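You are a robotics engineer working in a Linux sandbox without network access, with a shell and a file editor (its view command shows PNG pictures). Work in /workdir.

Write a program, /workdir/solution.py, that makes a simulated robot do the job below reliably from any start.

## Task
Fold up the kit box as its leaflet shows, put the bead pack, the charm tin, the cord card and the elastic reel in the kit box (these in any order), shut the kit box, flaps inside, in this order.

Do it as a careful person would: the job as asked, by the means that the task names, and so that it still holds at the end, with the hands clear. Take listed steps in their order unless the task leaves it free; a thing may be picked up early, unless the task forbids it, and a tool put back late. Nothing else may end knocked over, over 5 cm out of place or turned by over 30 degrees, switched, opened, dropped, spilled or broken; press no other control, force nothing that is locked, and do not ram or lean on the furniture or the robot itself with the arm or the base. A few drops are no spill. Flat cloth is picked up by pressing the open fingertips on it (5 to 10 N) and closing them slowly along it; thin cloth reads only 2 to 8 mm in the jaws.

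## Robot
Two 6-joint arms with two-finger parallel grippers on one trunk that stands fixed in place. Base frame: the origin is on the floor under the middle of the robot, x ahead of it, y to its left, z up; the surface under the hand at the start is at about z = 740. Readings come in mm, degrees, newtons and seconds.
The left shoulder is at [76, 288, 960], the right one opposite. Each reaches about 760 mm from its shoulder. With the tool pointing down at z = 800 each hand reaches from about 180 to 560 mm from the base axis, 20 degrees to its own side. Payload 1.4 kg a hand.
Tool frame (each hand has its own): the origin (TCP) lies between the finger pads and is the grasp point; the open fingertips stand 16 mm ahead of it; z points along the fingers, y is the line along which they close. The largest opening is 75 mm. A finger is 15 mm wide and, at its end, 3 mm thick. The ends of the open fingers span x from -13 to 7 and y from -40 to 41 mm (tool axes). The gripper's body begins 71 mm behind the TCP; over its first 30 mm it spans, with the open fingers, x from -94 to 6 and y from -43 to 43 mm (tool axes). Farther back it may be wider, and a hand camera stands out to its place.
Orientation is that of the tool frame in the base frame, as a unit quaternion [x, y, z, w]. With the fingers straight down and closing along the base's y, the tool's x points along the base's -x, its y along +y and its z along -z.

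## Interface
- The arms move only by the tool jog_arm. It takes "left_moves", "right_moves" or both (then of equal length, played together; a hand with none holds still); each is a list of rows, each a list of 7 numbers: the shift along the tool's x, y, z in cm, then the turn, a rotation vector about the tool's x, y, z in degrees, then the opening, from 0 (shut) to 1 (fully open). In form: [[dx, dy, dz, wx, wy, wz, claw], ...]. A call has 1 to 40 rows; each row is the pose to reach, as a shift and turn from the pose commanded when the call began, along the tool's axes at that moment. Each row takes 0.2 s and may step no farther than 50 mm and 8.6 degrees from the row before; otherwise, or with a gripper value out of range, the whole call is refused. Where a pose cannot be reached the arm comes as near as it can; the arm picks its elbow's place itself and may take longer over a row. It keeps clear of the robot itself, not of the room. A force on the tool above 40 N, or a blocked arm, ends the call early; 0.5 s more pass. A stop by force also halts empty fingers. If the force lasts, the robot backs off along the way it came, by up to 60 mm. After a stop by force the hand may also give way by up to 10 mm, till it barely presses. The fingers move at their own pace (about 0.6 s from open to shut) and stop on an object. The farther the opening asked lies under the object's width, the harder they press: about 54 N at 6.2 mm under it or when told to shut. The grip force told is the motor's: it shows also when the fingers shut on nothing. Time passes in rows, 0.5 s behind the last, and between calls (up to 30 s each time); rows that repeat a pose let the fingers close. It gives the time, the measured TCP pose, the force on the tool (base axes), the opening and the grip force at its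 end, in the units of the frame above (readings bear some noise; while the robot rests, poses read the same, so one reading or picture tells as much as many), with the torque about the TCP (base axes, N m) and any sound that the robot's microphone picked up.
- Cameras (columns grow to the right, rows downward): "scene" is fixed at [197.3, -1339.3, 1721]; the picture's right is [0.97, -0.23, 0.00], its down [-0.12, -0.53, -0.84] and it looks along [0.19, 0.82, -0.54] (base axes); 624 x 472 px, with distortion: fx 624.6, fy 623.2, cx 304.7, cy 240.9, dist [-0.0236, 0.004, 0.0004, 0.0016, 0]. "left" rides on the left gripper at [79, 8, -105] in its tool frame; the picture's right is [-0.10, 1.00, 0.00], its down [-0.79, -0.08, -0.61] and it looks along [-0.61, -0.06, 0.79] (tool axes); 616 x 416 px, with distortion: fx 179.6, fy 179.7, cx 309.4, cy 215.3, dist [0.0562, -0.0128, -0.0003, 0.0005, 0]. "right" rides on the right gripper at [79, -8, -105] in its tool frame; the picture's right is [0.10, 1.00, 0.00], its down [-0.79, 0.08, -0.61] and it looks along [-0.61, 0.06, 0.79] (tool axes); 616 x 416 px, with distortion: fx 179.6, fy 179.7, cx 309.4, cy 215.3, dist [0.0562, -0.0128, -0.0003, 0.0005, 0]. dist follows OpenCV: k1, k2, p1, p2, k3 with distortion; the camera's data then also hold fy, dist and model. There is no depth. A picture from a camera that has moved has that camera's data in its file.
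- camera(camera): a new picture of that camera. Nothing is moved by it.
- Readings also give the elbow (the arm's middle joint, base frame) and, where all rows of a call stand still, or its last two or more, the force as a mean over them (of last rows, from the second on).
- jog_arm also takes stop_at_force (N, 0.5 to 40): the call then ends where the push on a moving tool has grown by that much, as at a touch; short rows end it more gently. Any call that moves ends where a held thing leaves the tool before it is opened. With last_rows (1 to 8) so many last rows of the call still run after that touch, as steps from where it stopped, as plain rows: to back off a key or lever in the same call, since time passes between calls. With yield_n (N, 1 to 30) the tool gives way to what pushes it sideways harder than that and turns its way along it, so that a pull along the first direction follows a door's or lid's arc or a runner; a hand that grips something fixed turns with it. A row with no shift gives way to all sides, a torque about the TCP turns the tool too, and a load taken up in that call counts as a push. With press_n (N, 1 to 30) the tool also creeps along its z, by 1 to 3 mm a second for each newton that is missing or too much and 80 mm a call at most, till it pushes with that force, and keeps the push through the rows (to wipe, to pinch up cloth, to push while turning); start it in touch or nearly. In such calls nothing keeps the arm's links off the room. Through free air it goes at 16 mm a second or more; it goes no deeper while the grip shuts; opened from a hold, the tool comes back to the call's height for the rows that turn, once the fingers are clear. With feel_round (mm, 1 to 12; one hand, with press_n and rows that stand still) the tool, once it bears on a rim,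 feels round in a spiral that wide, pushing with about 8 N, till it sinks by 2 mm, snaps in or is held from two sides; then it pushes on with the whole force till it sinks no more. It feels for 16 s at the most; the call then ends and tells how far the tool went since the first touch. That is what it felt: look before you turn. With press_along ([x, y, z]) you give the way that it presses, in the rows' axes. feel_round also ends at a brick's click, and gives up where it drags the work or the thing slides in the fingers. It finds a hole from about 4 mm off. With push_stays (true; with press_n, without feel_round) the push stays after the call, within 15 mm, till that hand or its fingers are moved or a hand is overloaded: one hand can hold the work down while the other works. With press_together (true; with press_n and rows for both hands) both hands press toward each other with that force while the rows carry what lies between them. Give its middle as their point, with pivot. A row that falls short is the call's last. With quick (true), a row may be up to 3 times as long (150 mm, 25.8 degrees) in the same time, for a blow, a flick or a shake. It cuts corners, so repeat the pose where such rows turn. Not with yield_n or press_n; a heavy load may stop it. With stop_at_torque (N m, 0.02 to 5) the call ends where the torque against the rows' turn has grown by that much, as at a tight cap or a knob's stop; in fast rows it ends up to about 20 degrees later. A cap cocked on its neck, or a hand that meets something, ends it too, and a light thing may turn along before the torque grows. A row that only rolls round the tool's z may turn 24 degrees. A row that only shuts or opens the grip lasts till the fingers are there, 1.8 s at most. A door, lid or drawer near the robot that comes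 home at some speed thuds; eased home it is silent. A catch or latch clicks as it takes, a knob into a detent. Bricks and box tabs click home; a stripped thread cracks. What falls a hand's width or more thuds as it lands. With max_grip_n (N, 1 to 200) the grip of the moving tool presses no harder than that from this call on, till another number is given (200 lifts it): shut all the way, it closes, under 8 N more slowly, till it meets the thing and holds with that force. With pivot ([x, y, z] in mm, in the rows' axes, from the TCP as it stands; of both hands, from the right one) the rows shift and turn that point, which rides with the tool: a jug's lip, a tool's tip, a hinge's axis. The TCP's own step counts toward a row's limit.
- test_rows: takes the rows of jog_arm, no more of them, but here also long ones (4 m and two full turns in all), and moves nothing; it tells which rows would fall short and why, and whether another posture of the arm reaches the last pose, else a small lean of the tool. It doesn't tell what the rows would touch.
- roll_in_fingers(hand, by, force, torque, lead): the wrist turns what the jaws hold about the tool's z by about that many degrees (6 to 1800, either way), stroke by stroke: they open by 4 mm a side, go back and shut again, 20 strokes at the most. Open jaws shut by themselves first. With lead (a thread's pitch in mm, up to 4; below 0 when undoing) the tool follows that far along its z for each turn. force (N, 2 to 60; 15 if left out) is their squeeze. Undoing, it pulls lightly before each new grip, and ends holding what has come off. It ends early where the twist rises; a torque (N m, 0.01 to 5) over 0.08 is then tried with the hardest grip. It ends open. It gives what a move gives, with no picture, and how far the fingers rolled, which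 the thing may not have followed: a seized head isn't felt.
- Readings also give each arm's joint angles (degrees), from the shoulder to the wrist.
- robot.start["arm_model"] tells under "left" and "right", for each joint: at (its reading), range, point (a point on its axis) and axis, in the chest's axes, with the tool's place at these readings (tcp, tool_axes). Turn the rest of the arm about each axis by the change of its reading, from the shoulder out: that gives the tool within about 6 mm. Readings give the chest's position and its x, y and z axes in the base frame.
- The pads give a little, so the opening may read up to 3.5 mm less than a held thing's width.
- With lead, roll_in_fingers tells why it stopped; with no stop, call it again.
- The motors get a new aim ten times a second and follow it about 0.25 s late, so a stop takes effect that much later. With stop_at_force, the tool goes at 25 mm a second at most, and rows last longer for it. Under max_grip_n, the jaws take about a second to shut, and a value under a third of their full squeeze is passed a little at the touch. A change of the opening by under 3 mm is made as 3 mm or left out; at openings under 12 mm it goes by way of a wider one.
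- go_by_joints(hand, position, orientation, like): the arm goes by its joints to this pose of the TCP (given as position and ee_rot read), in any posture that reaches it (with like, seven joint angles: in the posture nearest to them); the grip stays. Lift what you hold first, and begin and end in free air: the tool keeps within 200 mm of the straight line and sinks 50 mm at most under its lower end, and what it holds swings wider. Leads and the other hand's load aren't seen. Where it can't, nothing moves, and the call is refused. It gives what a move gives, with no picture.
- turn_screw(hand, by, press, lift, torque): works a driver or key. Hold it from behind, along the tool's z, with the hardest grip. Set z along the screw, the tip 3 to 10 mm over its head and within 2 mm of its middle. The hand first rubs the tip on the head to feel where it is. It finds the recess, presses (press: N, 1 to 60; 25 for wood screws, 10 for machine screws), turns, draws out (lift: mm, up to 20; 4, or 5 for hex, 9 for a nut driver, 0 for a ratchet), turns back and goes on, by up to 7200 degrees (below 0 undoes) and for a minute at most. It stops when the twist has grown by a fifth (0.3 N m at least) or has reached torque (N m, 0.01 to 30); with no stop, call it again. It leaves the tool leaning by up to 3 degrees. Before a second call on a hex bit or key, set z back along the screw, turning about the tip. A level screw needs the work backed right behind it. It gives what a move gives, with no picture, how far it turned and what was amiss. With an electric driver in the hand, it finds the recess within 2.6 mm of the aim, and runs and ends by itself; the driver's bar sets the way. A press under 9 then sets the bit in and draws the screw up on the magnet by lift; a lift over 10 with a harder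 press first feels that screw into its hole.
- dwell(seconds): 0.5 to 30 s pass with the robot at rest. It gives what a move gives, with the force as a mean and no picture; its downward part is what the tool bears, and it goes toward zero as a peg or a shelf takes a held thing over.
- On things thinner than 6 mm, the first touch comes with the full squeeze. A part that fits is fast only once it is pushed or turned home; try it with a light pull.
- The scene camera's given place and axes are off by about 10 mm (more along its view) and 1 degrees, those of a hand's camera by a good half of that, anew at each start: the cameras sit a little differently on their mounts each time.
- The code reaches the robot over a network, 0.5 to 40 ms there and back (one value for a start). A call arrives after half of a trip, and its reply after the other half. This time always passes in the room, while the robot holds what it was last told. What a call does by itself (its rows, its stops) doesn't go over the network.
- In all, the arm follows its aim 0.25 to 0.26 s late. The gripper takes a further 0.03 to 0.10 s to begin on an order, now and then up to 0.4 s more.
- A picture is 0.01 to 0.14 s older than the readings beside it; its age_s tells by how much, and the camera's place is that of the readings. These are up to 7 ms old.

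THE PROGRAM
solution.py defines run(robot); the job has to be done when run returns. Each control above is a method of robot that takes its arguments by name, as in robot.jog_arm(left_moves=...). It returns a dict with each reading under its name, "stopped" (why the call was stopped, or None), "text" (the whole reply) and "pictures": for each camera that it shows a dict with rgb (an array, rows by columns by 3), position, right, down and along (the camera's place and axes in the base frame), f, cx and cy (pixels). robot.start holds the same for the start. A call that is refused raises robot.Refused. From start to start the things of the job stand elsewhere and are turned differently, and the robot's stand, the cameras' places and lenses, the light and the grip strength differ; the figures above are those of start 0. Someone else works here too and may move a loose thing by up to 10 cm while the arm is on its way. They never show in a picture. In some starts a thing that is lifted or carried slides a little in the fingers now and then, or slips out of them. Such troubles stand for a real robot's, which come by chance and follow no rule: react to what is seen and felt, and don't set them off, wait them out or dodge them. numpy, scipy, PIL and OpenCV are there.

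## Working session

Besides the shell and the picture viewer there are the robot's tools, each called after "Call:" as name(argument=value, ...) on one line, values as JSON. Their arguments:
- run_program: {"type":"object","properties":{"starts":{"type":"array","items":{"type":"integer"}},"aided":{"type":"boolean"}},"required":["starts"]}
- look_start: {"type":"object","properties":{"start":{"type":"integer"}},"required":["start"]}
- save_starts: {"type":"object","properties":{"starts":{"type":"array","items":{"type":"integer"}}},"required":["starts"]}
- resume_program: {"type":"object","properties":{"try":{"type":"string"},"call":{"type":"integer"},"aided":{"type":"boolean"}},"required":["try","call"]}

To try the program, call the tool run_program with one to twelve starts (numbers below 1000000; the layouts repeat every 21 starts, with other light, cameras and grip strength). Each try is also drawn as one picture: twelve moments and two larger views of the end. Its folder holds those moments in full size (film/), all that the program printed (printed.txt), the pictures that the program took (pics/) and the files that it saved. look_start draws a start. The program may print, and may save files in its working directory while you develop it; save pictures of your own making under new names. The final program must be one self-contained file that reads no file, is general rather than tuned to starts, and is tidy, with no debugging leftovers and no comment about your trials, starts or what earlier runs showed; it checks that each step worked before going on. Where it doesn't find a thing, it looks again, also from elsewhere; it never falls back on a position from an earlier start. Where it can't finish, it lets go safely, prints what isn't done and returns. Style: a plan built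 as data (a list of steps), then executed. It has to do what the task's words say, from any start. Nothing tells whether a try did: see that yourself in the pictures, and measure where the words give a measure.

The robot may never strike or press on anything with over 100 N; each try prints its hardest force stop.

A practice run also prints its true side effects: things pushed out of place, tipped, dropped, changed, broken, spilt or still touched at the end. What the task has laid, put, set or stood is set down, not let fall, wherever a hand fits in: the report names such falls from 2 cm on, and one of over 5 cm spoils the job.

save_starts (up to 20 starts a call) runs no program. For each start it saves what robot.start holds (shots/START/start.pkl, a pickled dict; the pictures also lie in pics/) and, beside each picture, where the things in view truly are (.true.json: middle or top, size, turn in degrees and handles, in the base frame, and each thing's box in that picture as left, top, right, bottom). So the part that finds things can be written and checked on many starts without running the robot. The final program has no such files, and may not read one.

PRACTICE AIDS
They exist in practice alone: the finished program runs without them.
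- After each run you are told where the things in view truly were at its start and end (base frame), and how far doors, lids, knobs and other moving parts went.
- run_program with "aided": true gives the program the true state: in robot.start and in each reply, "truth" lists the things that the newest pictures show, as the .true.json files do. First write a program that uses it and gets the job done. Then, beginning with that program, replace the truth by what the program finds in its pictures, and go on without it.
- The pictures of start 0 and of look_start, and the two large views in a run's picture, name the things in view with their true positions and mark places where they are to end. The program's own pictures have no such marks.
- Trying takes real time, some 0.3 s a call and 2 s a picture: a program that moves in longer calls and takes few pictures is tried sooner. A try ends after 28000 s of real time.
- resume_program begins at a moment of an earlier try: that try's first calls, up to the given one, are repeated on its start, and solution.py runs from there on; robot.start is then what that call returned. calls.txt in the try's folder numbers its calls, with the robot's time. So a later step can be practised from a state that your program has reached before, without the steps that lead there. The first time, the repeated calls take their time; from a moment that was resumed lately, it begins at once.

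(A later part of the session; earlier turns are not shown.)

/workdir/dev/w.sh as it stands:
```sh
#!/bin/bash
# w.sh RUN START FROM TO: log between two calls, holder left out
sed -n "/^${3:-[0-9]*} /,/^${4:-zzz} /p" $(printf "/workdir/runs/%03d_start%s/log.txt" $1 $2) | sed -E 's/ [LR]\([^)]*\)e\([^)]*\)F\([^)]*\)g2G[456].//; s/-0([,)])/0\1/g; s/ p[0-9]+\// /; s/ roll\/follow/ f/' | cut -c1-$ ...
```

```bash
cd /workdir && bash dev/w.sh 72 10 200 206 260 | grep -v get_in | cut -c1-230; bash dev/w.sh 72 10 262 286 150| grep -v get_in; bash dev/w.sh 72 6 313 339 130| grep -v get_in; bash dev/w.sh 72 3 214 228 150| grep -v get_in
```

```text
200 approach/travel L(-36,2,102)e(-1,2,-1) R(66,-76,101)e(0,-1,-2)g42
   look@202 ok n2 fit91,111 place(439,122,-130) off(-1,-1,0;-0.2)
203 hold L(-34,-1,10)e(1,-1,-2)
204 hold L(-33,-3,3)e(2,-3,2)F(0,0,-2)
205 hold L(-35,-2,5)e(0,-2,3)F(0,0,-11) !! left hand OOR: row 2 (row 2: the arm would meet the other arm; short by 6.0 mm and 1.0 degrees)
262 f L(-34,-134,28)e(-2,4,5)F(0,1,2) iw=6 wt=8 fw=16 box(2,0,3;-1;t2)
263 f L(-33,-129,45)e(-1,-2,-2)F(0,0,1) fw=27 box(2,1,3;-1;t2)
264 f L(-33,-119,56)e(0,0,0)F(0,1,1)g13 fw=40 box(2,0,3;-1;t2)
265 f L(-33,-111,64)e(0,-1,1)F(0,2,1)g25 fw=54 box(1,1,3;-1;t2)
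266 f L(-34,-98,69)e(-1,1,2)F(0,2,0)g36 fw=67 box(1,1,3;-1;t2)
267 f L(-35,-86,70)e(-1,-1,0)F(0,2,-1)g44 lfe=88 fw=80
268 f L(-36,-78,72)e(-1,0,1)F(0,3,-2)g44 fw=86
269 f L(-36,-68,69)e(-1,3,1)F(0,4,-3)g47 lfe=92 iw=9 wt=12 fw=91
270 f L(-36,-59,65)e(-1,3,2)F(0,3,-4)g47 iw=13 wt=23 rfe=98
271 f L(-36,-53,59)e(-1,4,1)F(0,1,-4)g50 lfe=95 wt=39 rfe=99
272 f L(-36,-49,52)e(-1,3,0)F(0,0,-5)g48 lfe=97 wt=55
273 f L(-35,-46,47)e(-1,2,1)F(0,-1,-4)g44 lfe=99 wt=68
274 f L(-34,-47,37)e(-1,-2,-2)F(0,-2,-5)g42G1 lfe=97 wt=88 LS=90 rfe=95
275 f L(-34,-50,35)e(-1,-3,3)F(0,-3,-5)g39 lfe=93 iw=17 wt=95 fw=89
276 f L(-33,-60,23)e(0,-12,-5)F(0,-5,-6)g39G2 lfe=90 iw=47 wt=98 rfe=90 box(2,-2,-1;-1;t0)
277 f L(-34,-60,19)e(-1,-5,4)F(0,-6,-2)g23G2 iw=60 box(2,-4,-1;0;t0)
278 draw_in L(-34,-50,4)e(1,3,-1)F(0,0,-4)g32G1 iw=52 box(2,-3,-1;-0;t0)
279 draw_in L(-35,-58,4)e(0,3,-2)g8G57 iw=109 wt=71
280 draw_in L(-35,-59,4)e(0,2,-2)g17
281 draw_in L(-36,-54,23)e(-1,7,4)g18G3 iw=92
282 draw_in L(-35,-56,23)e(0,5,4)g12G9 iw=102
283 draw_in L(-37,-53,8)e(-2,8,4)F(0,0,-21)g11G7 iw=107 !! stopped in row 6 (left hand): the force on the tool passed its limit at 40 N (the readings 
   FAILED stopped in row 6 (left hand): the force on the tool passed its limit at 40 N (the readings are from after the stop); the commanded pose is n
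286 let_go L(-36,-56,3)e(0,0,1)g51 R(100,27,16)e(1,-1,0)g19 lfe=86 iw=61 wt=54 fw=54 LS=84 RS=85 box(2,3,0;-1;t0)
313 make_read/rise L(-99,7,103)e(-2,-1,-1)g24 box(2,1,-3;0;t0)
   look@314 ok n1 fit115,157 place(353,291,-94) off(5,-3,-3;0.1)
   team@314 [('l', ['left wing', -12, 7, 1])] margin 8
315 approach/travel L(-92,167,102)e(1,-1,-2)g75 R(591,54,151)e(0,-4,1)
   look@316 ok n1 fit112,122 place(352,290,-94) off(-2,1,0;0.4)
317 stroke L(-92,170,10)e(1,2,0)g75
318 stroke L(-93,168,2)e(1,0,1)F(0,0,-2)g75
319 stroke L(-93,171,6)e(1,3,5)F(0,0,-21)g75
320 stroke/grip L(-92,171,6)e(-1,3,5)F(3,0,-21)g71G10
321 stroke/grip L(-92,171,6)e(-1,3,5)F(3,0,-21)g71G10
322 stroke/grip L(-85,171,13)e(4,3,2)F(3,0,-21)g58
323 stroke/grip L(-79,171,19)e(4,3,3)F(3,0,-21)g54
324 stroke L(-80,170,18)e(0,2,2)F(0,0,-8)g55
325 stroke L(-92,169,22)e(-2,1,2)F(0,0,-4)g74
326 p1635 L(-95,168,89)e(-1,0,1)g74
   look@328 ok n2 fit5,52 place(352,292,-94) off(0,1,0;-0.5)
   scanned lw=0(1)
329 stroke L(-97,169,11)e(-1,1,1)g74
330 stroke L(-96,167,2)e(0,-1,1)F(0,0,-2)g74
331 stroke L(-97,169,6)e(-1,1,5)F(0,0,-21)g74
332 stroke/grip L(-95,171,7)e(-2,3,5)F(3,0,-21)g66G12 box(-3,0,0;1;t0)
333 stroke/grip L(-94,170,7)e(-2,2,5)F(3,0,-21)g66G11 box(-3,0,0;1;t0)
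334 stroke/grip L(-87,170,13)e(3,2,3)F(3,0,-21)g52 box(-3,0,0;1;t0)
335 stroke/grip L(-83,170,19)e(1,2,3)F(3,0,-21)g52 box(-3,0,0;1;t0)
336 stroke L(-81,169,18)e(1,1,3)F(0,0,-8)g53
337 stroke L(-92,168,23)e(0,0,3)F(0,0,-4)g74
338 p1635 L(-92,167,88)e(1,-1,0)g75
   look@340 ok n2 fit14,52 place(352,293,-94) off(0,-1,0;-0.1)
   scanned lw=0(1)
   FAILED it stands at 0 degrees
341 let_go L(-91,164,88)e(1,-2,0)g75 R(592,49,153)e(0,-3,2)
342 let_go/rise L(-89,160,98)e(1,-4,-6)g75
345 measure/rise L(-88,158,103)e(1,-2,-1)g75
   look@347 ok n2 fit11,54 place(352,293,-94) off(0,0,0;0.2)
   scanned lw=0(1)
   team@347 [('l', ['left wing', 0, 7, 1])] margin 7
348 approach/travel L(-94,179,105)e(0,-1,2)g75 R(593,56,146)e(1,-3,-3)
   look@349 ok n1 fit124,136 place(354,293,-94) off(-1,-1,0;-0.2)
350 stroke L(-92,179,8)e(2,-1,-1)g75
351 stroke L(-92,177,2)e(1,-3,1)F(0,0,-2)g75
352 stroke L(-93,180,7)e(1,0,5)F(0,0,-21)g74
353 stroke/grip L(-91,181,7)e(0,1,5)F(3,0,-21)g71G9
354 stroke/grip L(-91,181,7)e(0,1,5)F(3,0,-21)g71G8
355 stroke/grip L(-89,181,15)e(0,1,4)F(3,0,-21)g68G15 lw=26
356 stroke/grip L(-84,181,22)e(-1,1,5)F(3,0,-21)g58G9 lw=57
357 stroke L(-85,180,18)e(-2,0,2)F(0,0,-8)g55 lw=26
358 stroke L(-93,179,22)e(-4,-1,2)F(0,0,-4)g74
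359 p1635 L(-93,180,89)e(0,0,1)g74
   look@361 ok n2 fit2,51 place(353,293,-94) off(0,0,0;0.6)
   scanned lw=24(26)
362 stroke L(-91,181,11)e(-1,1,0)g74
363 stroke L(-90,178,2)e(1,-2,0)F(0,0,-2)g74
364 stroke L(-90,180,7)e(0,0,4)F(0,0,-21)g74
365 stroke/grip L(-89,180,7)e(-1,0,4)F(3,0,-21)g68G10
366 stroke/grip L(-89,180,7)e(-1,0,4)F(3,0,-21)g67G10
367 stroke/grip L(-84,181,14)e(0,1,4)F(3,0,-21)g57G6 lw=60
368 stroke/grip L(-73,180,17)e(1,0,4)F(3,0,-21)g41 lw=99
369 stroke L(-61,181,11)e(-2,1,6)F(3,0,-21)g14 lw=161
370 stroke/wait L(-61,181,11)e(-2,1,6)F(3,0,-21)g14
371 stroke L(-62,179,8)e(-3,-1,2)F(0,0,-8)g12 lw=164
372 stroke L(-88,179,22)e(-2,-1,2)F(0,0,-4)g75 lw=97
373 p1635 L(-94,178,89)e(0,-2,1)g75
   look@375 ok n2 fit2,51 place(354,292,-95) off(1,0,0;-0.8)
   scanned lw=99(97)
== 9 fold up the right wing @375 535s real 1446s
   team@375 [('l', ['right wing', 12, 7, -1])] margin 8
376 approach/rise L(-94,174,97)e(1,-4,-6)g75
377 approach/travel L(96,167,102)e(2,-1,-2)g75 R(592,63,147)e(1,0,-2)
   look@378 ok n1 fit110,111 place(352,289,-95) off(-4,2,0;0.4)
379 stroke L(90,164,8)e(-3,-4,-1)g75
380 stroke L(91,166,0)e(-2,-2,0)F(0,0,-2)g75
381 stroke L(92,168,5)e(-1,0,4)F(0,0,-21)g75
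382 stroke/grip L(91,169,5)e(0,1,4)F(-3,0,-21)g70G10
383 stroke/grip L(91,169,5)e(0,1,4)F(-3,0,-21)g70G10
384 stroke/grip L(89,169,13)e(1,1,2)F(-3,0,-21)g68G8 rw=25
385 stroke/grip L(84,169,19)e(1,1,3)F(-3,0,-21)g59G8 rw=56
386 stroke L(83,167,16)e(1,-1,0)F(0,0,-8)g53 rw=25
387 stroke L(93,167,21)e(3,-1,1)F(0,0,-4)g75
388 p1635 L(94,168,89)e(0,0,1)g75
   look@390 ok n2 fit20,32 place(351,290,-94) off(0,0,0;0.4)
   scanned rw=24(25)
391 stroke L(89,167,10)e(-1,-1,-1)g75
392 stroke L(89,165,1)e(-2,-3,-1)F(0,0,-2)g75
393 stroke L(90,168,5)e(-1,0,2)F(0,0,-21)g75
394 stroke/grip L(88,168,5)e(0,0,2)F(-3,0,-21)g69G8
395 stroke/grip L(88,168,5)e(0,0,2)F(-3,0,-21)g69G8
396 stroke/grip L(82,168,12)e(-2,0,2)F(-3,0,-21)g58G4 rw=63
397 stroke/grip L(73,168,15)e(-2,0,1)F(-3,0,-21)g43 rw=100
398 stroke L(59,168,9)e(0,0,3)F(-3,0,-21)g12 rw=166
399 stroke/wait L(59,168,8)e(0,0,3)F(-3,0,-21)g12
400 stroke L(61,166,7)e(3,-2,1)F(0,0,-8)g12
401 stroke L(90,166,20)e(3,-2,0)F(0,0,-4)g75 rw=100
402 p1635 L(92,169,87)e(-2,1,-1)g75
   look@404 ok n2 fit22,35 place(351,289,-94) off(0,0,0;0.1)
   scanned rw=99(100)
== 10 raise the lid @404 582s real 1565s
   slide 351,289,-94 -> 381,139,3 of 381,139,3 [('left', 270, 10, -15)]
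405 approach/rise L(89,169,102)e(-2,0,-1)g75
406 approach/travel L(-96,9,101)e(1,-1,-2)g48 R(588,66,147)e(1,1,-2)
   look@407 ok n1 fit102,150 place(352,292,-94) off(3,-1,0;-0.1)
408 carry/pinch L(-97,10,19)e(0,0,0)g48
409 pinch/grip L(-98,9,18)e(-1,-1,-1)g2G58 lbe=64 box(-2,0,3;0;t2)
410 make_read/carry L(150,-57,22)e(-3,-1,1)g2G58 box(142,37,6;97;t2)
411 make_read/carry L(-100,13,18)e(-3,3,-1)g2G58 box(-5,8,2;-0;t1)
412 make_read/carry L(-98,13,18)e(-2,3,-1)g24 lbe=74 box(-5,8,0;-0;t0)
413 make_read/rise L(-99,15,106)e(-1,2,2)g24 box(-5,8,0;-0;t0)
   look@414 ok n1 fit124,157 place(377,146,3) off(-1,1,0;-0.5)
   team@414 [('l', [12, 1]), ('r', [[0, 0], 235, 32, 32, -1])] margin 8
415 approach/travel L(1,260,103)e(1,1,0)g34 R(1,2,100)e(1,2,-3)
   look@417 ok n2 fit143,215 place(378,147,3) off(-1,-1,0;-0.1)
418 hold R(0,-1,10)e(0,-1,-1)
419 hold R(-2,-1,5)e(-2,-1,3)F(0,0,-2)
420 hold R(-1,0,7)e(-1,0,5)F(0,0,-11)
421 p1845 L(0,260,50)e(0,2,-2)g34 R(-2,0,6)e(-2,0,5)F(0,0,-11)
422 p1846 L(0,234,13)e(0,0,-2)g34 R(-2,-1,6)e(-2,-1,5)F(0,0,-11)
423 grip L(0,233,13)e(0,0,-2)g2G58 R(-1,-1,6)e(-1,-1,5)F(0,0,-11) flap=57
424 follow R(-2,0,7)e(-2,0,5)F(0,0,-11) bw=8 lid=8 flap=55
425 follow R(-3,1,7)e(-3,1,5)F(0,0,-11) LS=88 bw=17 lid=15
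426 follow R(-2,1,6)e(-2,1,5)F(0,0,-11) bw=20 lbe=76 lid=32 flap=50 box(1,3,-1;-0;t0)
427 follow R(-2,3,7)e(-2,3,5)F(0,1,-11) bw=23 lbe=78 lid=49 flap=41 box(2,5,0;-0;t0)
428 follow R(-1,4,6)e(-1,4,5)F(0,0,-11) bw=48 lbe=85 lid=38 flap=39 box(2,5,-1;-0;t0)
429 follow R(-1,4,6)e(-1,4,5)F(0,0,-11) bw=62 lbe=87 lid=33 flap=37 box(2,5,-1;-0;t0)
430 wait R(-1,4,6)e(-1,4,5)F(0,0,-11) box(2,5,-1;-0;t0)
431 p1850 L(3,181,126)e(3,1,1)g2G58 R(-1,4,6)e(-1,4,5)F(0,0,-11) bw=27 lid=22 flap=53 box(2,6,-1;-0;t0)
432 p1851 L(2,181,125)e(2,1,1)g40 R(-1,4,6)e(-1,4,5)F(0,0,-11) box(2,6,-1;-0;t0)
433 p1852 L(-2,170,174)e(-2,0,1)g40 R(-1,4,6)e(-1,4,5)F(0,0,-11) box(2,6,-1;-0;t0)
434 measure/rise L(-1,169,194)e(1,-1,1)g40 R(0,4,191)e(1,-1,-2)
   look@436 ok n2 fit76,125 place(377,146,3) off(-1,2,-1;0.3)
   scanned bw=35(27) lid=10(21)
== 11 put the bead pack in the box @436 637s real 1784s
   team@436 [('r', [180, 21])] margin 11
437 take/travel L(-9,154,148)e(-1,0,-2)g40 R(62,-177,94)e(-3,0,-1)g75
   spot bead pack 495,-72,62 true 498,-71,-119
   FAILED it has been moved
439 let_go L(-9,154,145)e(-1,0,-2)g75 R(57,-180,89)e(-5,-3,-4)g75
440 let_go/rise L(-10,154,198)e(-1,0,0)g75 R(58,-179,196)e(1,1,-3)g75
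443 measure/rise R(56,-180,199)e(-1,0,0)g75
   look@445 ok n2 fit16,47 place(378,146,3) off(-1,0,0;0.1)
   team@445 [('r', [270, 12])] margin 2
446 take/travel L(-8,154,148)e(0,1,-2)g75 R(106,-222,92)e(1,1,-2)g75
   spot bead pack 496,-72,62 true 498,-71,-119
448 take R(107,-224,50)e(1,-1,-1)g75
   spot bead pack 495,-73,62 true 498,-71,-119
450 take R(104,-226,30)e(-1,-2,1)g75
451 take R(103,-226,5)e(-2,-2,5)F(0,0,-2)g75
   spot bead pack 497,-73,62 true 498,-71,-119
452 take R(109,-225,11)e(2,-1,4)g75
453 take R(109,-225,11)e(3,-1,4)g57G15
454 p1955 R(105,-226,65)e(-1,-2,-3)g57G15
455 travel R(-41,-26,67)e(1,0,-1)g57G16
   look@456 ok n1 fit150,181 place(377,148,3) off(1,-2,0;-0.3)
457 p1960 R(-41,-26,55)e(1,0,0)g57G15
458 set_down R(-43,-26,10)e(-1,0,-3)g57G16
459 set_down R(-42,-26,11)e(0,0,6)F(0,0,-2)g57G16
460 set_down R(-40,-22,17)e(1,4,6)g66
461 set_down/rise R(-41,-24,98)e(-1,-2,-2)g66
== 12 put the cord card in the box @461 676s real 1920s
   team@461 [('r', [270, 30])] margin 9
462 take/rise R(-41,-25,99)e(0,-1,-1)g66
463 take/travel L(-8,152,145)e(-2,1,-5)g75 R(186,-262,93)e(-2,-1,-1)g74
   spot cord card 620,-143,57 true 625,-138,-119
   FAILED it has been moved
465 let_go L(-8,153,143)e(0,1,-2)g75 R(184,-263,92)e(-2,-1,-1)g74
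466 let_go/rise L(-9,153,200)e(-1,0,0)g75 R(184,-266,199)e(0,-3,-1)g74
469 measure/rise R(183,-266,200)e(0,-1,0)g74
   look@471 ok n2 fit0,0 place(378,146,3) off(-1,2,0;0.5)
   team@471 [('r', [270, 30])] margin 4
472 take/travel L(-9,155,148)e(-1,2,-2)g75 R(234,-301,100)e(4,0,6)g74
   spot cord card 625,-141,62 true 624,-142,-119
474 take R(235,-300,55)e(0,-1,4)g74
   spot cord card 622,-142,62 true 624,-142,-119
476 take R(234,-300,39)e(2,0,9)g74
477 take R(226,-302,5)e(-5,-2,4)F(0,0,-2)g74
   spot cord card 624,-143,62 true 624,-142,-119
478 take R(232,-300,7)e(-2,1,1)g74
479 take R(234,-300,8)e(0,1,1)g61G12
480 p1955 R(231,-302,61)e(-3,-1,-7)g62G12
481 travel R(43,-24,65)e(1,-1,-2)g61G11
   look@482 ok n1 fit87,121 place(378,146,3) off(0,0,0;-0.1)
483 p1960 R(41,-25,55)e(-1,-1,-1)g61G11
484 set_down R(40,-25,10)e(-2,-2,-2)g61G11
485 set_down R(38,-27,6)e(-4,-3,2)F(0,0,-2)g61G11
486 set_down R(35,-29,3)e(-3,-3,-4)g70
487 set_down/rise R(32,-29,97)e(-2,0,-3)g70
== 13 put the charm tin in the box @487 712s real 2027s
   team@487 [('r', [270, 21])] margin 11
488 take/rise R(32,-29,100)e(0,1,0)g70
489 take/travel L(-10,155,147)e(-2,1,-4)g75 R(125,-217,90)e(0,0,-5)g75
   spot charm tin 560,-107,0 true 560,-105,-119
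   FAILED it has been moved
491 let_go L(-10,156,144)e(-1,1,-2)g75 R(127,-217,92)e(2,0,3)g75
492 let_go/rise L(-13,157,201)e(-2,1,1)g75 R(125,-220,198)e(-2,-3,-2)g75
495 measure/rise R(124,-221,199)e(-1,-1,-1)g75
   look@497 ok n2 fit39,97 place(378,147,3) off(0,-1,0;0.0)
   team@497 [('r', [270, 21])] margin 11
498 take/travel L(-9,153,148)e(-2,0,-3)g75 R(167,-262,88)e(-2,1,-6)g75
   spot charm tin 558,-109,0 true 560,-105,-119
500 take R(168,-263,50)e(1,2,-2)g75
   spot charm tin 559,-109,0 true 560,-105,-119
502 take R(168,-263,29)e(0,2,-1)g67
503 take R(163,-265,4)e(-5,-1,4)F(0,0,-2)g67
   spot charm tin 562,-110,0 true 560,-105,-119
504 take R(167,-268,4)e(-4,-2,-3)g67
505 take R(169,-267,3)e(-2,-2,-3)g42G11
506 p1955 R(170,-268,64)e(-1,-2,-4)g42G12
507 travel R(-43,27,66)e(-1,2,-1)g42G17
   look@508 ok n1 fit69,102 place(376,148,3) off(3,-1,0;0.1)
509 p1960 R(-44,23,53)e(-2,-2,-2)g42G18
510 set_down R(-43,26,58)e(-1,1,46)g42G18 !! right hand OOR: row 1 (row 1: the arm would meet the other arm; short by 9.0 mm and 0
   FAILED a pose was out of reach
512 rise R(-41,24,197)e(3,1,-3)g42G17
513 travel R(172,-266,71)e(-2,0,-3)g42G17
514 set_down R(171,-267,14)e(-3,-1,-1)g42G17
515 set_down R(169,-267,10)e(-5,-1,2)F(0,0,-2)g42G17
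516 set_down R(164,-270,7)e(-5,-2,-3)g51
517 set_down/rise R(160,-271,99)e(-4,-2,-1)g51
518 let_go L(-8,151,147)e(0,-1,0)g75 R(157,-272,97)e(-3,-1,-2)g75
519 let_go/rise L(-9,151,197)e(-1,-1,-3)g75 R(157,-274,205)e(0,-1,5)g75
522 measure/rise L(-11,152,200)e(-2,1,0)g75
   look@524 ok n2 fit0,0 place(378,147,3) off(-2,1,0;-0.0)
525 view/travel L(5,83,249)e(-1,0,-1)g75 R(-34,-319,249)e(-1,-3,0)g75
   spot charm tin 554,-110,0 true 553,-108,-112
   team@527 [('r', [270, 21])] margin 11
528 take/travel L(-8,153,152)e(0,0,1)g75 R(166,-265,96)e(3,0,1)g75
   spot charm tin 555,-108,0 true 553,-108,-112
530 take R(164,-264,53)e(0,-1,2)g75
   spot charm tin 553,-108,0 true 553,-108,-112
532 take R(162,-264,29)e(-1,-1,0)g67
533 take R(158,-264,4)e(-4,-1,4)F(0,0,-2)g67
   spot charm tin 553,-106,0 true 553,-108,-112
534 take R(161,-260,8)e(-2,1,1)g67
535 take R(165,-259,12)e(2,2,5)g42G12
536 p1955 R(160,-261,62)e(-2,0,-5)g42G12
537 travel R(-48,23,72)e(-6,-2,5)g42G12
   look@538 ok n1 fit69,95 place(376,147,3) off(1,0,0;0.2)
539 p1960 R(-44,28,68)e(-2,3,12)g42G12
540 set_down R(-44,27,58)e(-2,2,45)g42G12 !! right hand OOR: row 1 (row 1: the arm would meet the other arm; short by 13.0 mm and 
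   FAILED a pose was out of reach
543 rise R(-44,26,197)e(0,1,-3)g42G12
544 travel R(162,-261,67)e(-3,-1,-7)g42G12
545 set_down R(164,-261,13)e(-1,-1,-3)g42G12
546 set_down R(163,-262,9)e(-2,-2,2)F(0,0,-2)g42G12
547 set_down R(161,-263,5)e(-2,-1,-4)g51
548 set_down/rise R(160,-267,93)e(-1,-3,-7)g51
549 let_go L(-8,153,151)e(-1,0,0)g75 R(164,-268,94)e(3,-1,1)g75
550 let_go/rise L(-8,153,201)e(-1,-1,1)g75 R(167,-269,199)e(4,-1,-1)g75
   look@554 ok n2 fit36,93 place(378,146,3) off(-1,1,0;-0.1)
555 view/travel L(3,84,249)e(-3,1,-1)g75 R(-30,-314,251)e(2,1,1)g75
   spot charm tin 552,-113,0 true 551,-111,-112
   team@557 [('r', [270, 21])] margin 11
558 take/travel L(-8,154,151)e(0,0,1)g75 R(166,-264,98)e(4,3,3)g75
   spot charm tin 552,-109,0 true 551,-111,-112
560 take R(163,-264,49)e(1,-1,-2)g75
< truncated lines 283-368 >
...5)e(-1,2,0)g24 box(-2,6,0;-1;t0)
   look@276 ok n1 fit154,177 place(481,136,3) off(-3,2,0;-1.1)
   team@276 [('r', [-1, 10, 38]), ('l', ['right', 90, 15, 42])] margin 10
277 approach/travel L(95,15,103)e(-1,0,-1)g48 R(7,-136,105)e(-1,0,0)
   look@279 ok n2 fit101,131 place(481,138,3) off(0,-1,0;-0.3)
280 pinch L(100,16,18)e(-3,1,-1)g48
281 pinch/grip L(96,15,18)e(0,0,-1)g2G54 RS=90
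282 get_under L(92,20,34)e(-5,2,-8)g2G54 R(4,-174,44)e(-3,-2,-4) RS=87 box(-6,2,14;1;t5)
283 get_under R(7,-171,6)e(0,-2,-2) box(-6,2,14;1;t5)
284 get_under R(5,-140,7)e(-3,1,-1) box(-6,2,14;1;t5)
285 get_under R(5,-137,12)e(-3,4,4)F(0,2,2) fw=13 wt=7 iw=6 RS=89 box(-5,1,0;-0;t0)
286 p1807 R(5,-136,12)e(-3,4,4)F(0,2,2) box(-6,1,1;-0;t1)
287 f R(7,-137,24)e(0,1,1)F(0,1,2) fw=17 RS=92 box(-3,0,2;0;t2)
288 f R(7,-129,41)e(0,0,-2)F(0,1,2) fw=29 box(-2,1,2;0;t1)
289 f R(7,-118,59)e(-1,0,0)F(0,2,2) fw=42 box(-2,1,3;0;t2)
290 f R(9,-106,66)e(0,5,4)F(0,2,2)g23 fw=60 rfe=89 box(-2,1,4;0;t3)
291 f R(8,-91,69)e(-3,5,2)F(0,2,1)g41 fw=77 box(-3,1,2;0;t2)
292 f R(8,-82,69)e(-5,0,-2)F(0,2,0)g45 lfe=89 fw=86 RS=90 box(-3,1,-1;0;t0)
293 f R(11,-72,70)e(-4,2,0)F(0,3,-1)g45 lfe=91 fw=91 wt=10 iw=8
294 f R(12,-62,67)e(-4,4,0)F(0,4,-2)g48 lfe=93 wt=23 iw=13 rfe=96 box(-2,1,-1;0;t0)
295 f R(11,-55,63)e(-4,3,2)F(0,3,-2)g48 lfe=95 wt=37 rfe=102 box(-3,1,-1;0;t0)
296 f R(10,-50,55)e(-4,3,1)F(0,2,-3)g48 lfe=98 wt=52 box(-3,1,-1;0;t0)
297 f R(8,-46,49)e(-5,3,1)F(0,1,-3)g45 LS=84 lfe=100 wt=67 box(-3,1,-1;0;t0)
298 f R(8,-45,42)e(-4,1,1)F(0,0,-4)g42 LS=88 wt=81 rfe=99 box(-3,1,-1;0;t0)
299 f R(9,-47,40)e(-2,-1,6)F(0,-1,-5)g42 LS=90 wt=87 iw=14 box(-3,1,-1;0;t0)
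300 f R(10,-47,35)e(0,0,2)F(0,-2,-6)g40G1 lfe=90 iw=26 rfe=97 box(-3,-1,-1;0;t0)
301 f R(8,-58,16)e(-2,-11,-12)F(0,-3,-7)g40G2 wt=96 iw=52 rfe=91 box(-3,-1,-1;0;t0)
302 f R(6,-58,11)e(-2,-4,-3)F(0,-6,-3)g25G3 fw=88 iw=62 rfe=90 box(-2,-4,-1;1;t0)
303 draw_in R(4,-51,5)e(-6,2,0)F(0,0,-4)g32G3 wt=94 iw=52 box(-3,-4,-1;1;t0)
304 draw_in R(6,-60,3)e(-4,1,-3)g8G54 LS=88 wt=71 iw=109
305 draw_in R(7,-60,3)e(-3,1,-3)g18
306 draw_in R(7,-57,12)e(-3,4,-7)g18G2 iw=97
307 draw_in R(7,-59,13)e(-3,2,-6)g13G7 iw=101
308 draw_in R(9,-57,10)e(-1,4,6)F(0,0,-15)g13G12 iw=103
309 draw_in R(9,-59,9)e(-1,2,5)F(0,0,-12)g8G54 wt=69 iw=111
310 draw_in R(11,-66,4)e(1,-5,-2)g30 wt=73 iw=106
311 draw_in R(14,-66,60)e(4,-5,-2)g30
312 press_hom R(15,-62,62)e(5,-2,4)
313 press_hom R(11,-66,47)e(1,-6,-3) wt=74 iw=104
314 press_hom R(10,-65,46)e(0,-5,0)F(0,0,-2)
315 press_hom R(-12,-79,9)e(-22,-19,-37)F(0,0,-6)
316 press_hom R(-19,-83,3)e(-29,-23,-43)F(0,0,-12) wt=76 iw=102
317 press_hom R(-19,-83,4)e(-29,-23,-42)F(0,0,-15)
318 press_hom R(14,-58,58)e(4,-1,0) box(-2,1,-1;1;t0)
319 press_hom R(13,-57,54)e(3,0,4) box(-2,1,-1;1;t0)
320 press_hom R(11,-60,48)e(1,-3,2)F(0,0,-2) wt=78 box(-2,1,-1;1;t0)
321 press_hom R(11,-60,50)e(1,-3,4)F(0,0,-6) wt=81 iw=98 box(-2,1,-1;1;t0) !! heard: click, click
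322 ease L(97,18,19)e(-1,-1,0)g2G54 R(13,-61,48)e(1,-2,-2)
323 p1816 L(97,18,20)e(0,-1,1)g24
324 measure/rise L(97,18,98)e(0,0,-4)g24 R(12,-65,101)e(-1,-4,-1)
   look@326 ok n2 fit123,144 place(479,142,3) off(-1,0,0;1.1)
== 7 fold up the flap @326 481s real 1280s
   team@326 [('l', ['flap', 0, 7, 1])] margin 10
327 approach/rise L(97,17,100)e(0,1,-3)g24 R(12,-65,108)e(1,-1,6)
328 approach/travel L(0,228,101)e(0,1,-2)g75 R(-134,-431,153)e(1,-1,0)
   look@329 ok n1 fit181,225 place(478,143,3) off(1,-1,0;-0.3)
330 stroke L(0,227,7)e(0,-1,-2)g75
331 stroke L(-4,227,2)e(-4,0,1)F(0,0,-2)g75
332 stroke L(-1,229,3)e(-1,2,1)F(0,0,-21)g74
333 stroke/grip L(-3,225,2)e(-3,0,0)F(0,-3,-21)g69G13
334 stroke/grip L(-3,225,2)e(-3,0,0)F(0,-3,-21)g69G13
335 stroke/grip L(-1,223,11)e(-1,0,1)F(0,-3,-21)g66G10 flap=27
336 stroke/grip L(-1,219,17)e(-1,2,0)F(0,-3,-21)g56G7 flap=54
337 stroke L(-3,220,17)e(-3,6,1)F(0,0,-8)g54 flap=24
338 stroke L(-2,231,22)e(-2,7,2)F(0,0,-4)g74
339 p1635 L(-3,227,89)e(-3,-1,1)g74
   look@341 ok n2 fit71,139 place(476,143,3) off(1,1,0;0.1)
   scanned flap=18(24)
342 stroke L(-2,225,11)e(-2,-1,0)g74
343 stroke L(-4,227,2)e(-4,1,0)F(0,0,-2)g74
344 stroke L(-1,227,3)e(-1,1,0)F(0,0,-21)g74
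345 stroke/grip L(-2,222,2)e(-2,-1,-1)F(0,-3,-21)g68G15
346 stroke/grip L(-2,222,2)e(-2,-1,-1)F(0,-3,-21)g68G15
347 stroke/grip L(-1,219,11)e(-1,-1,0)F(0,-3,-21)g59G8 flap=53
348 stroke/grip L(-1,212,14)e(-1,-1,-2)F(0,-3,-21)g47 flap=85
349 stroke L(-3,213,15)e(-3,3,2)F(0,0,-8)g48
350 stroke L(-3,227,22)e(-3,5,2)F(0,0,-4)g74 flap=43
351 p1635 L(-1,226,88)e(-1,-1,0)g75
   look@353 ok n2 fit72,139 place(477,142,3) off(0,1,0;-0.1)
   scanned flap=39(43)
354 stroke L(0,220,13)e(0,-1,2)g75
355 stroke L(-4,220,2)e(-4,-1,0)F(0,0,-2)g75
356 stroke L(-1,221,3)e(-1,1,0)F(0,0,-21)g74
357 stroke/grip L(-1,212,2)e(-1,-5,-1)F(0,-3,-21)g58 flap=61
358 stroke/grip L(-1,212,2)e(-1,-5,-1)F(0,-3,-21)g58
359 stroke/grip L(-1,207,8)e(-1,-4,-1)F(0,-3,-21)g48 flap=89
360 stroke/grip L(-1,202,13)e(-1,-3,-1)F(0,-3,-21)g45 flap=105
361 stroke L(-1,202,13)e(-1,0,0)F(0,-3,-21)g44
362 stroke/wait L(-1,202,13)e(-1,0,0)F(0,-3,-21)g44
363 stroke L(-2,203,14)e(-2,0,1)F(0,0,-8)g43G2 flap=102 box(-1,-3,0;0;t0)
364 stroke L(-3,220,22)e(-3,3,2)F(0,0,-4)g75 flap=58 box(-1,-3,0;0;t0)
365 p1635 L(-2,227,86)e(-2,0,-2)g75 box(-1,-3,0;0;t0)
   look@367 ok n2 fit75,140 place(476,140,3) off(0,-1,0;0.4)
   scanned flap=60(58)
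== 8 fold up the left wing @367 534s real 1438s
   team@367 [('l', ['left wing', 0, 14, 1])] margin 10
368 approach/rise L(-5,229,101)e(-2,0,-2)g75
369 approach/travel L(-93,181,104)e(0,1,1)g75 R(-134,-430,152)e(-2,-2,-1)
   look@370 ok n1 fit116,119 place(476,138,3) off(0,2,0;0.3)
371 stroke L(-97,179,8)e(-3,-1,-1)g75
372 stroke L(-99,180,1)e(-6,0,1)F(0,0,-2)g75
373 stroke L(-98,181,2)e(-4,1,0)F(0,0,-21)g75
374 stroke/grip L(-92,182,2)e(-1,2,0)F(3,0,-21)g65G16
375 stroke/grip L(-92,181,2)e(-1,1,0)F(3,0,-21)g65G15
376 stroke/grip L(-90,181,10)e(-1,1,0)F(3,0,-21)g62G9 lw=30
377 stroke/grip L(-83,180,15)e(0,0,-1)F(3,0,-21)g53 lw=10
378 stroke L(-85,180,17)e(-5,0,2)F(0,0,-8)g54
379 stroke L(-95,181,23)e(-6,1,3)F(0,0,-4)g75
380 p1635 L(-94,179,88)e(0,-1,0)g75
   look@382 ok n2 fit76,144 place(476,138,3) off(0,0,0;0.0)
   scanned lw=9(10)
383 stroke L(-96,177,8)e(-3,-3,-1)g75
384 stroke L(-100,179,2)e(-6,-1,1)F(0,0,-2)g75
385 stroke L(-100,179,2)e(-7,-1,0)F(0,0,-21)g75
386 stroke/grip L(-92,180,2)e(-2,0,1)F(3,0,-21)g65
387 stroke/grip L(-92,180,2)e(-1,0,1)F(3,0,-21)g64G14
388 stroke/grip L(-89,178,10)e(-2,-2,0)F(3,0,-21)g60G9 lw=40
389 stroke/grip L(-86,177,15)e(-5,-3,-1)F(3,0,-21)g50 lw=66
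390 stroke L(-87,178,16)e(-9,-2,2)F(0,0,-8)g50
391 stroke L(-99,178,23)e(-10,-2,3)F(0,0,-4)g75 lw=32
392 p1635 L(-93,177,88)e(1,-3,0)g75
   look@394 ok n2 fit77,144 place(476,138,3) off(0,0,0;-0.0)
   scanned lw=33(32)
395 stroke L(-90,177,11)e(-2,-3,0)g75
396 stroke L(-94,178,3)e(-6,-2,1)F(0,0,-2)g75
397 stroke L(-93,180,3)e(-5,0,0)F(0,0,-21)g75
398 stroke/grip L(-87,178,4)e(-2,-2,1)F(3,0,-21)g65G11
399 stroke/grip L(-87,179,4)e(-2,-1,1)F(3,0,-21)g65G11
400 stroke/grip L(-79,179,9)e(1,-1,-1)F(3,0,-21)g50 lw=77
401 stroke/grip L(-73,178,13)e(-1,-2,-1)F(3,0,-21)g43 lw=99
402 stroke L(-62,178,7)e(-5,-2,1)F(3,0,-21)g14 lw=160
403 stroke/wait L(-62,179,7)e(-5,-1,1)F(3,0,-21)g14
404 stroke L(-63,178,8)e(-7,-2,2)F(0,0,-8)g14 lw=159
405 stroke L(-91,179,23)e(-7,-1,3)F(0,0,-4)g75 lw=96
406 p1635 L(-94,178,87)e(0,-2,-1)g75
   look@408 ok n2 fit76,144 place(478,139,3) off(-1,-1,0;-0.2)
   scanned lw=99(96)
== 9 fold up the right wing @408 596s real 1597s
   slide 478,139,3 -> 493,94,70 of 493,94,70 [('left', 90, 10, 10)]
409 approach/rise L(-96,177,103)e(-1,-1,0)g75
410 approach/travel L(-97,10,101)e(0,0,-3)g48 R(-137,-429,152)e(-3,-2,0)
   look@411 ok n1 fit139,173 place(477,137,3) off(1,2,0;-0.2)
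412 carry/pinch L(-98,9,17)e(-1,-1,-2)g48
413 pinch/grip L(-97,9,17)e(-1,-1,-2)g2G54
414 make_read/carry L(-33,-128,20)e(0,1,-1)g2G53 box(11,-42,1;67;t0)
415 make_read/carry L(-96,10,18)e(0,0,-1)g2G54 box(1,3,0;-0;t0)
416 make_read/carry L(-96,9,19)e(0,-1,0)g24 box(1,3,0;-0;t0)
417 make_read/rise L(-96,6,104)e(0,-2,0)g24 box(1,3,0;-0;t0)
   look@418 ok n1 fit139,169 place(494,94,71) off(0,4,0;-1.1)
   team@418 [('l', ['right wing', 0, 14, 1])] margin 11
419 approach/travel L(91,178,103)e(-3,-2,0)g75 R(-412,-2,152)e(-3,2,0)
   look@420 ok n1 fit173,193 place(492,99,70) off(-4,-4,0;1.0)
421 stroke L(92,180,7)e(-2,0,-2)g75
422 stroke L(94,183,2)e(0,3,1)F(0,0,-2)g75
423 stroke L(95,183,1)e(1,3,-1)F(0,0,-21)g75
424 stroke/grip L(91,184,1)e(0,4,-1)F(-3,0,-21)g70G10
425 stroke/grip L(91,184,1)e(0,4,-1)F(-3,0,-21)g70G9
426 stroke/grip L(89,181,11)e(0,1,1)F(-3,0,-21)g66G9 rw=27
427 stroke/grip L(79,180,15)e(-4,0,-1)F(-3,0,-21)g52 rw=13
428 stroke L(80,182,16)e(1,2,1)F(0,0,-8)g52
429 stroke L(92,182,23)e(3,2,3)F(0,0,-4)g75
430 p1635 L(93,178,89)e(0,-2,1)g75
   look@432 ok n2 fit124,161 place(492,101,70) off(0,0,0;-0.0)
   scanned rw=9(13)
433 stroke L(93,181,9)e(0,1,0)g75
434 stroke L(92,185,2)e(-1,5,1)F(0,0,-2)g75
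435 stroke L(94,185,2)e(1,5,0)F(0,0,-21)g75
436 stroke/grip L(91,186,1)e(0,6,0)F(-3,0,-21)g70G12
437 stroke/grip L(91,186,1)e(0,6,0)F(-3,0,-21)g70G11
438 stroke/grip L(88,182,11)e(1,2,1)F(-3,0,-21)g62G8 rw=44
439 stroke/grip L(83,182,16)e(3,2,0)F(-3,0,-21)g50G4 rw=73
440 stroke L(84,184,16)e(6,4,2)F(0,0,-8)g49 rw=74
441 stroke L(97,184,23)e(8,4,3)F(0,0,-4)g74 rw=36
442 p1635 L(92,181,88)e(-2,1,0)g75
   look@444 ok n2 fit124,160 place(492,102,70) off(0,-1,0;0.3)
   scanned rw=36(36)
445 stroke L(85,181,9)e(-3,1,-2)g75
446 stroke L(84,184,3)e(-3,4,1)F(0,0,-2)g74
447 stroke L(85,183,3)e(-3,3,0)F(0,0,-21)g74
448 stroke/grip L(77,184,2)e(-7,4,-1)F(-3,0,-21)g61G4 rw=57
449 stroke/grip L(77,184,2)e(-8,4,-1)F(-3,0,-21)g59G6 rw=60
450 stroke/grip L(77,184,2)e(-8,4,-1)F(-3,0,-21)g59G6
451 stroke/grip L(70,182,9)e(-8,2,-1)F(-3,0,-21)g48 rw=90
452 stroke/grip L(65,181,13)e(-6,1,-1)F(-3,0,-21)g44 rw=107
453 stroke L(54,181,7)e(-3,1,1)F(-3,0,-21)g15 rw=164
454 stroke/wait L(53,181,8)e(-3,1,1)F(-3,0,-21)g15
455 stroke L(56,182,8)e(-1,2,2)F(0,0,-8)g13
456 stroke L(84,182,22)e(1,2,2)F(0,0,-4)g74 rw=98
457 p1635 L(93,179,89)e(-1,-1,1)g75
   look@459 ok n2 fit123,161 place(493,103,70) off(-1,1,0;-0.1)
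   scanned rw=102(98)
== 10 raise the lid @459 683s real 1904s
   slide 493,103,70 -> 463,133,18 of 463,133,18 [('left', 90, 10, 10)]
460 approach/rise L(92,179,104)e(0,0,1)g75
461 approach/travel L(-96,8,103)e(1,-2,-1)g48 R(-419,-13,153)e(-3,3,0)
   look@462 ok n1 fit136,169 place(494,99,70) off(3,2,0;-0.4)
463 carry/pinch L(-96,10,20)e(1,0,1)g48
464 pinch/grip L(-96,12,17)e(1,2,-2)g2G54
465 make_read/carry L(-30,128,19)e(-1,4,-2)g2G54 box(18,42,1;-53;t1)
466 make_read/carry L(-100,12,17)e(-4,2,-2)g2G54 box(-4,-2,0;-0;t0)
467 make_read/carry L(-100,12,17)e(-4,2,-2)g24 box(-4,-2,0;-0;t0)
468 make_read/rise L(-99,12,106)e(1,0,3)g24 box(-4,-2,0;-0;t0)
   look@469 ok n1 fit147,174 place(462,130,18) off(-2,0,0;-1.0)
   team@469 [('l', [25, 1]), ('r', [[0, 0], 235, 32, 32, -1])] margin 6
470 approach/travel L(0,257,104)e(0,-1,0)g34 R(-6,-1,102)e(-6,-1,-2)
   look@472 ok n2 fit140,208 place(460,132,18) off(1,-2,0;0.7)
473 hold R(-4,-2,6)e(-4,-2,-5)
474 hold R(-1,0,5)e(-1,0,4)F(0,0,-2) box(2,1,-1;0;t0)
475 hold R(6,3,13)e(6,3,11)F(0,0,-10) box(3,1,-1;0;t0) !! stopped in row 3 (right hand): the arm was blocked (hand on something outside); the commande
   FAILED stopped in row 3 (right hand): the arm was blocked (hand on something outside); the commanded pose is now the measured one
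478 let_go L(-4,252,104)e(0,-1,0)g74 R(0,1,4)e(0,0,0) box(3,1,0;0;t0)
479 let_go/rise R(-1,0,100)e(-1,-1,-3) box(3,1,0;0;t0)
482 measure/rise R(-1,-1,101)e(-1,0,-3) box(3,1,0;0;t0)
   look@484 ok n2 fit100,180 place(462,134,18) off(1,0,0;0.1)
   scanned bw=0(0) lid=0(0)
   team@484 [('l', [25, 1]), ('r', [[0, 0], 235, 32, 32, -1])] margin 6
485 approach/rise R(-4,-3,102)e(0,0,-2)
486 approach/travel L(0,257,101)e(0,-1,-2)g34 R(0,0,104)e(0,0,1)
   look@488 ok n2 fit132,210 place(462,135,18) off(0,-1,0;-0.0)
489 hold R(-2,0,12)e(-2,0,0)
490 hold R(0,1,5)e(0,1,3)F(0,0,-2) box(4,2,-1;0;t0)
491 hold R(7,3,13)e(7,3,12)F(0,0,-10) box(4,3,-1;0;t0) !! stopped in row 3 (right hand): the arm was blocked (hand on something outside); the commande
   FAILED stopped in row 3 (right hand): the arm was blocked (hand on something outside); the commanded pose is now the measured one
494 let_go L(0,256,101)e(0,0,0)g74 R(1,1,4)e(-1,1,0) box(4,3,-1;0;t0)
495 let_go/rise L(-2,255,103)e(-2,-1,-1)g74 R(1,1,101)e(0,0,-2) box(4,3,-1;0;t0)
498 measure/rise R(-1,-1,99)e(-2,-1,-4) box(4,3,-1;0;t0)
   look@500 ok n2 fit105,178 place(465,138,18) off(0,1,-1;-0.1)
   scanned bw=0(0) lid=0(0)
   slide 465,138,18 -> 390,198,3 of 390,198,3 [('left', 90, 10, 10)]
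501 approach/rise R(-5,-4,102)e(0,0,-2)
502 approach/travel L(-97,9,100)e(-1,-1,-3)g48 R(-224,-383,154)e(3,-1,1)
   look@503 ok n1 fit143,173 place(465,136,18) off(1,2,0;-0.3)
504 carry/pinch L(-98,13,20)e(-1,3,1)g48
505 pinch/grip L(-99,14,18)e(-3,4,-1)g2G54
506 make_read/carry L(-146,115,20)e(-3,-1,-1)g2G54 box(-58,75,3;-15;t0)
507 make_read/carry L(-100,10,18)e(-3,0,-1)g2G54 LS=90 box(-4,-7,1;0;t1)
508 make_read/carry L(-100,10,18)e(-3,0,-1)g24 box(-4,-7,1;0;t0)
509 make_read/rise L(-101,10,104)e(-1,0,1)g24 box(-4,-7,1;0;t0)
   look@510 ok n1 fit167,197 place(388,192,3) off(-1,-1,1;-0.1)
   team@510 [('l', [0, 1]), ('r', [[0, 15], 235, 32, 15, -1])] margin 6
511 approach/travel L(-4,255,105)e(-4,-2,2)g34 R(-1,16,104)e(-1,1,1)
   look@513 ok n2 fit169,227 place(387,193,3) off(1,-1,0;0.4)
514 hold R(-1,16,11)e(-1,1,0)
515 hold R(-2,14,4)e(-2,-1,3)F(0,0,-2)
516 hold R(4,20,13)e(4,5,11)F(0,0,-11) !! stopped in row 3 (right hand): the arm was blocked (hand on something outside); the commanded pose is now th
   FAILED stopped in row 3 (right hand): the arm was blocked (hand on something outside); the commanded pose is now the measured one
519 let_go L(-4,253,104)e(0,0,0)g74 R(0,15,4)e(0,0,0)
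520 let_go/rise R(0,14,103)e(0,-2,-1)
523 measure/rise R(0,13,102)e(0,0,-1)
   look@525 ok n2 fit130,190 place(388,194,3) off(0,1,0;0.1)
   scanned bw=0(0) lid=0(0)
   team@525 [('l', [0, 1]), ('r', [[0, 15], 235, 32, 15, -1])] margin 5
526 approach/rise R(-1,12,102)e(0,0,-1)
527 approach/travel L(0,257,103)e(0,-1,0)g34 R(1,14,107)e(1,-1,4)
   look@529 ok n2 fit158,223 place(387,195,2) off(1,-1,0;0.2)
530 hold R(-1,14,9)e(-1,-1,-2)
531 hold R(-1,13,4)e(-1,-2,2)F(0,0,-2)
532 hold R(5,18,13)e(5,3,12)F(0,0,-11) !! stopped in row 3 (right hand): the arm was blocked (hand on something outside); the commanded pose is now th
   FAILED stopped in row 3 (right hand): the arm was blocked (hand on something outside); the commanded pose is now the measured one
   FAILED 4 tries did not do it
535 <module>/let_go L(-1,256,103)e(0,0,0)g74 R(1,14,4)e(0,0,0)
536 let_go/rise R(1,11,103)e(0,-3,0)
== end @538 771s real 2178s {'LS': 89.8, 'lbe': 77.8, 'lfe': 89.5, 'lw': 95.6, 'bw': -0.0, 'fw': 89.4, 'lid': 0.0, 'wt': 80.6, 'iw': 98.3, 'flap': 58.
```

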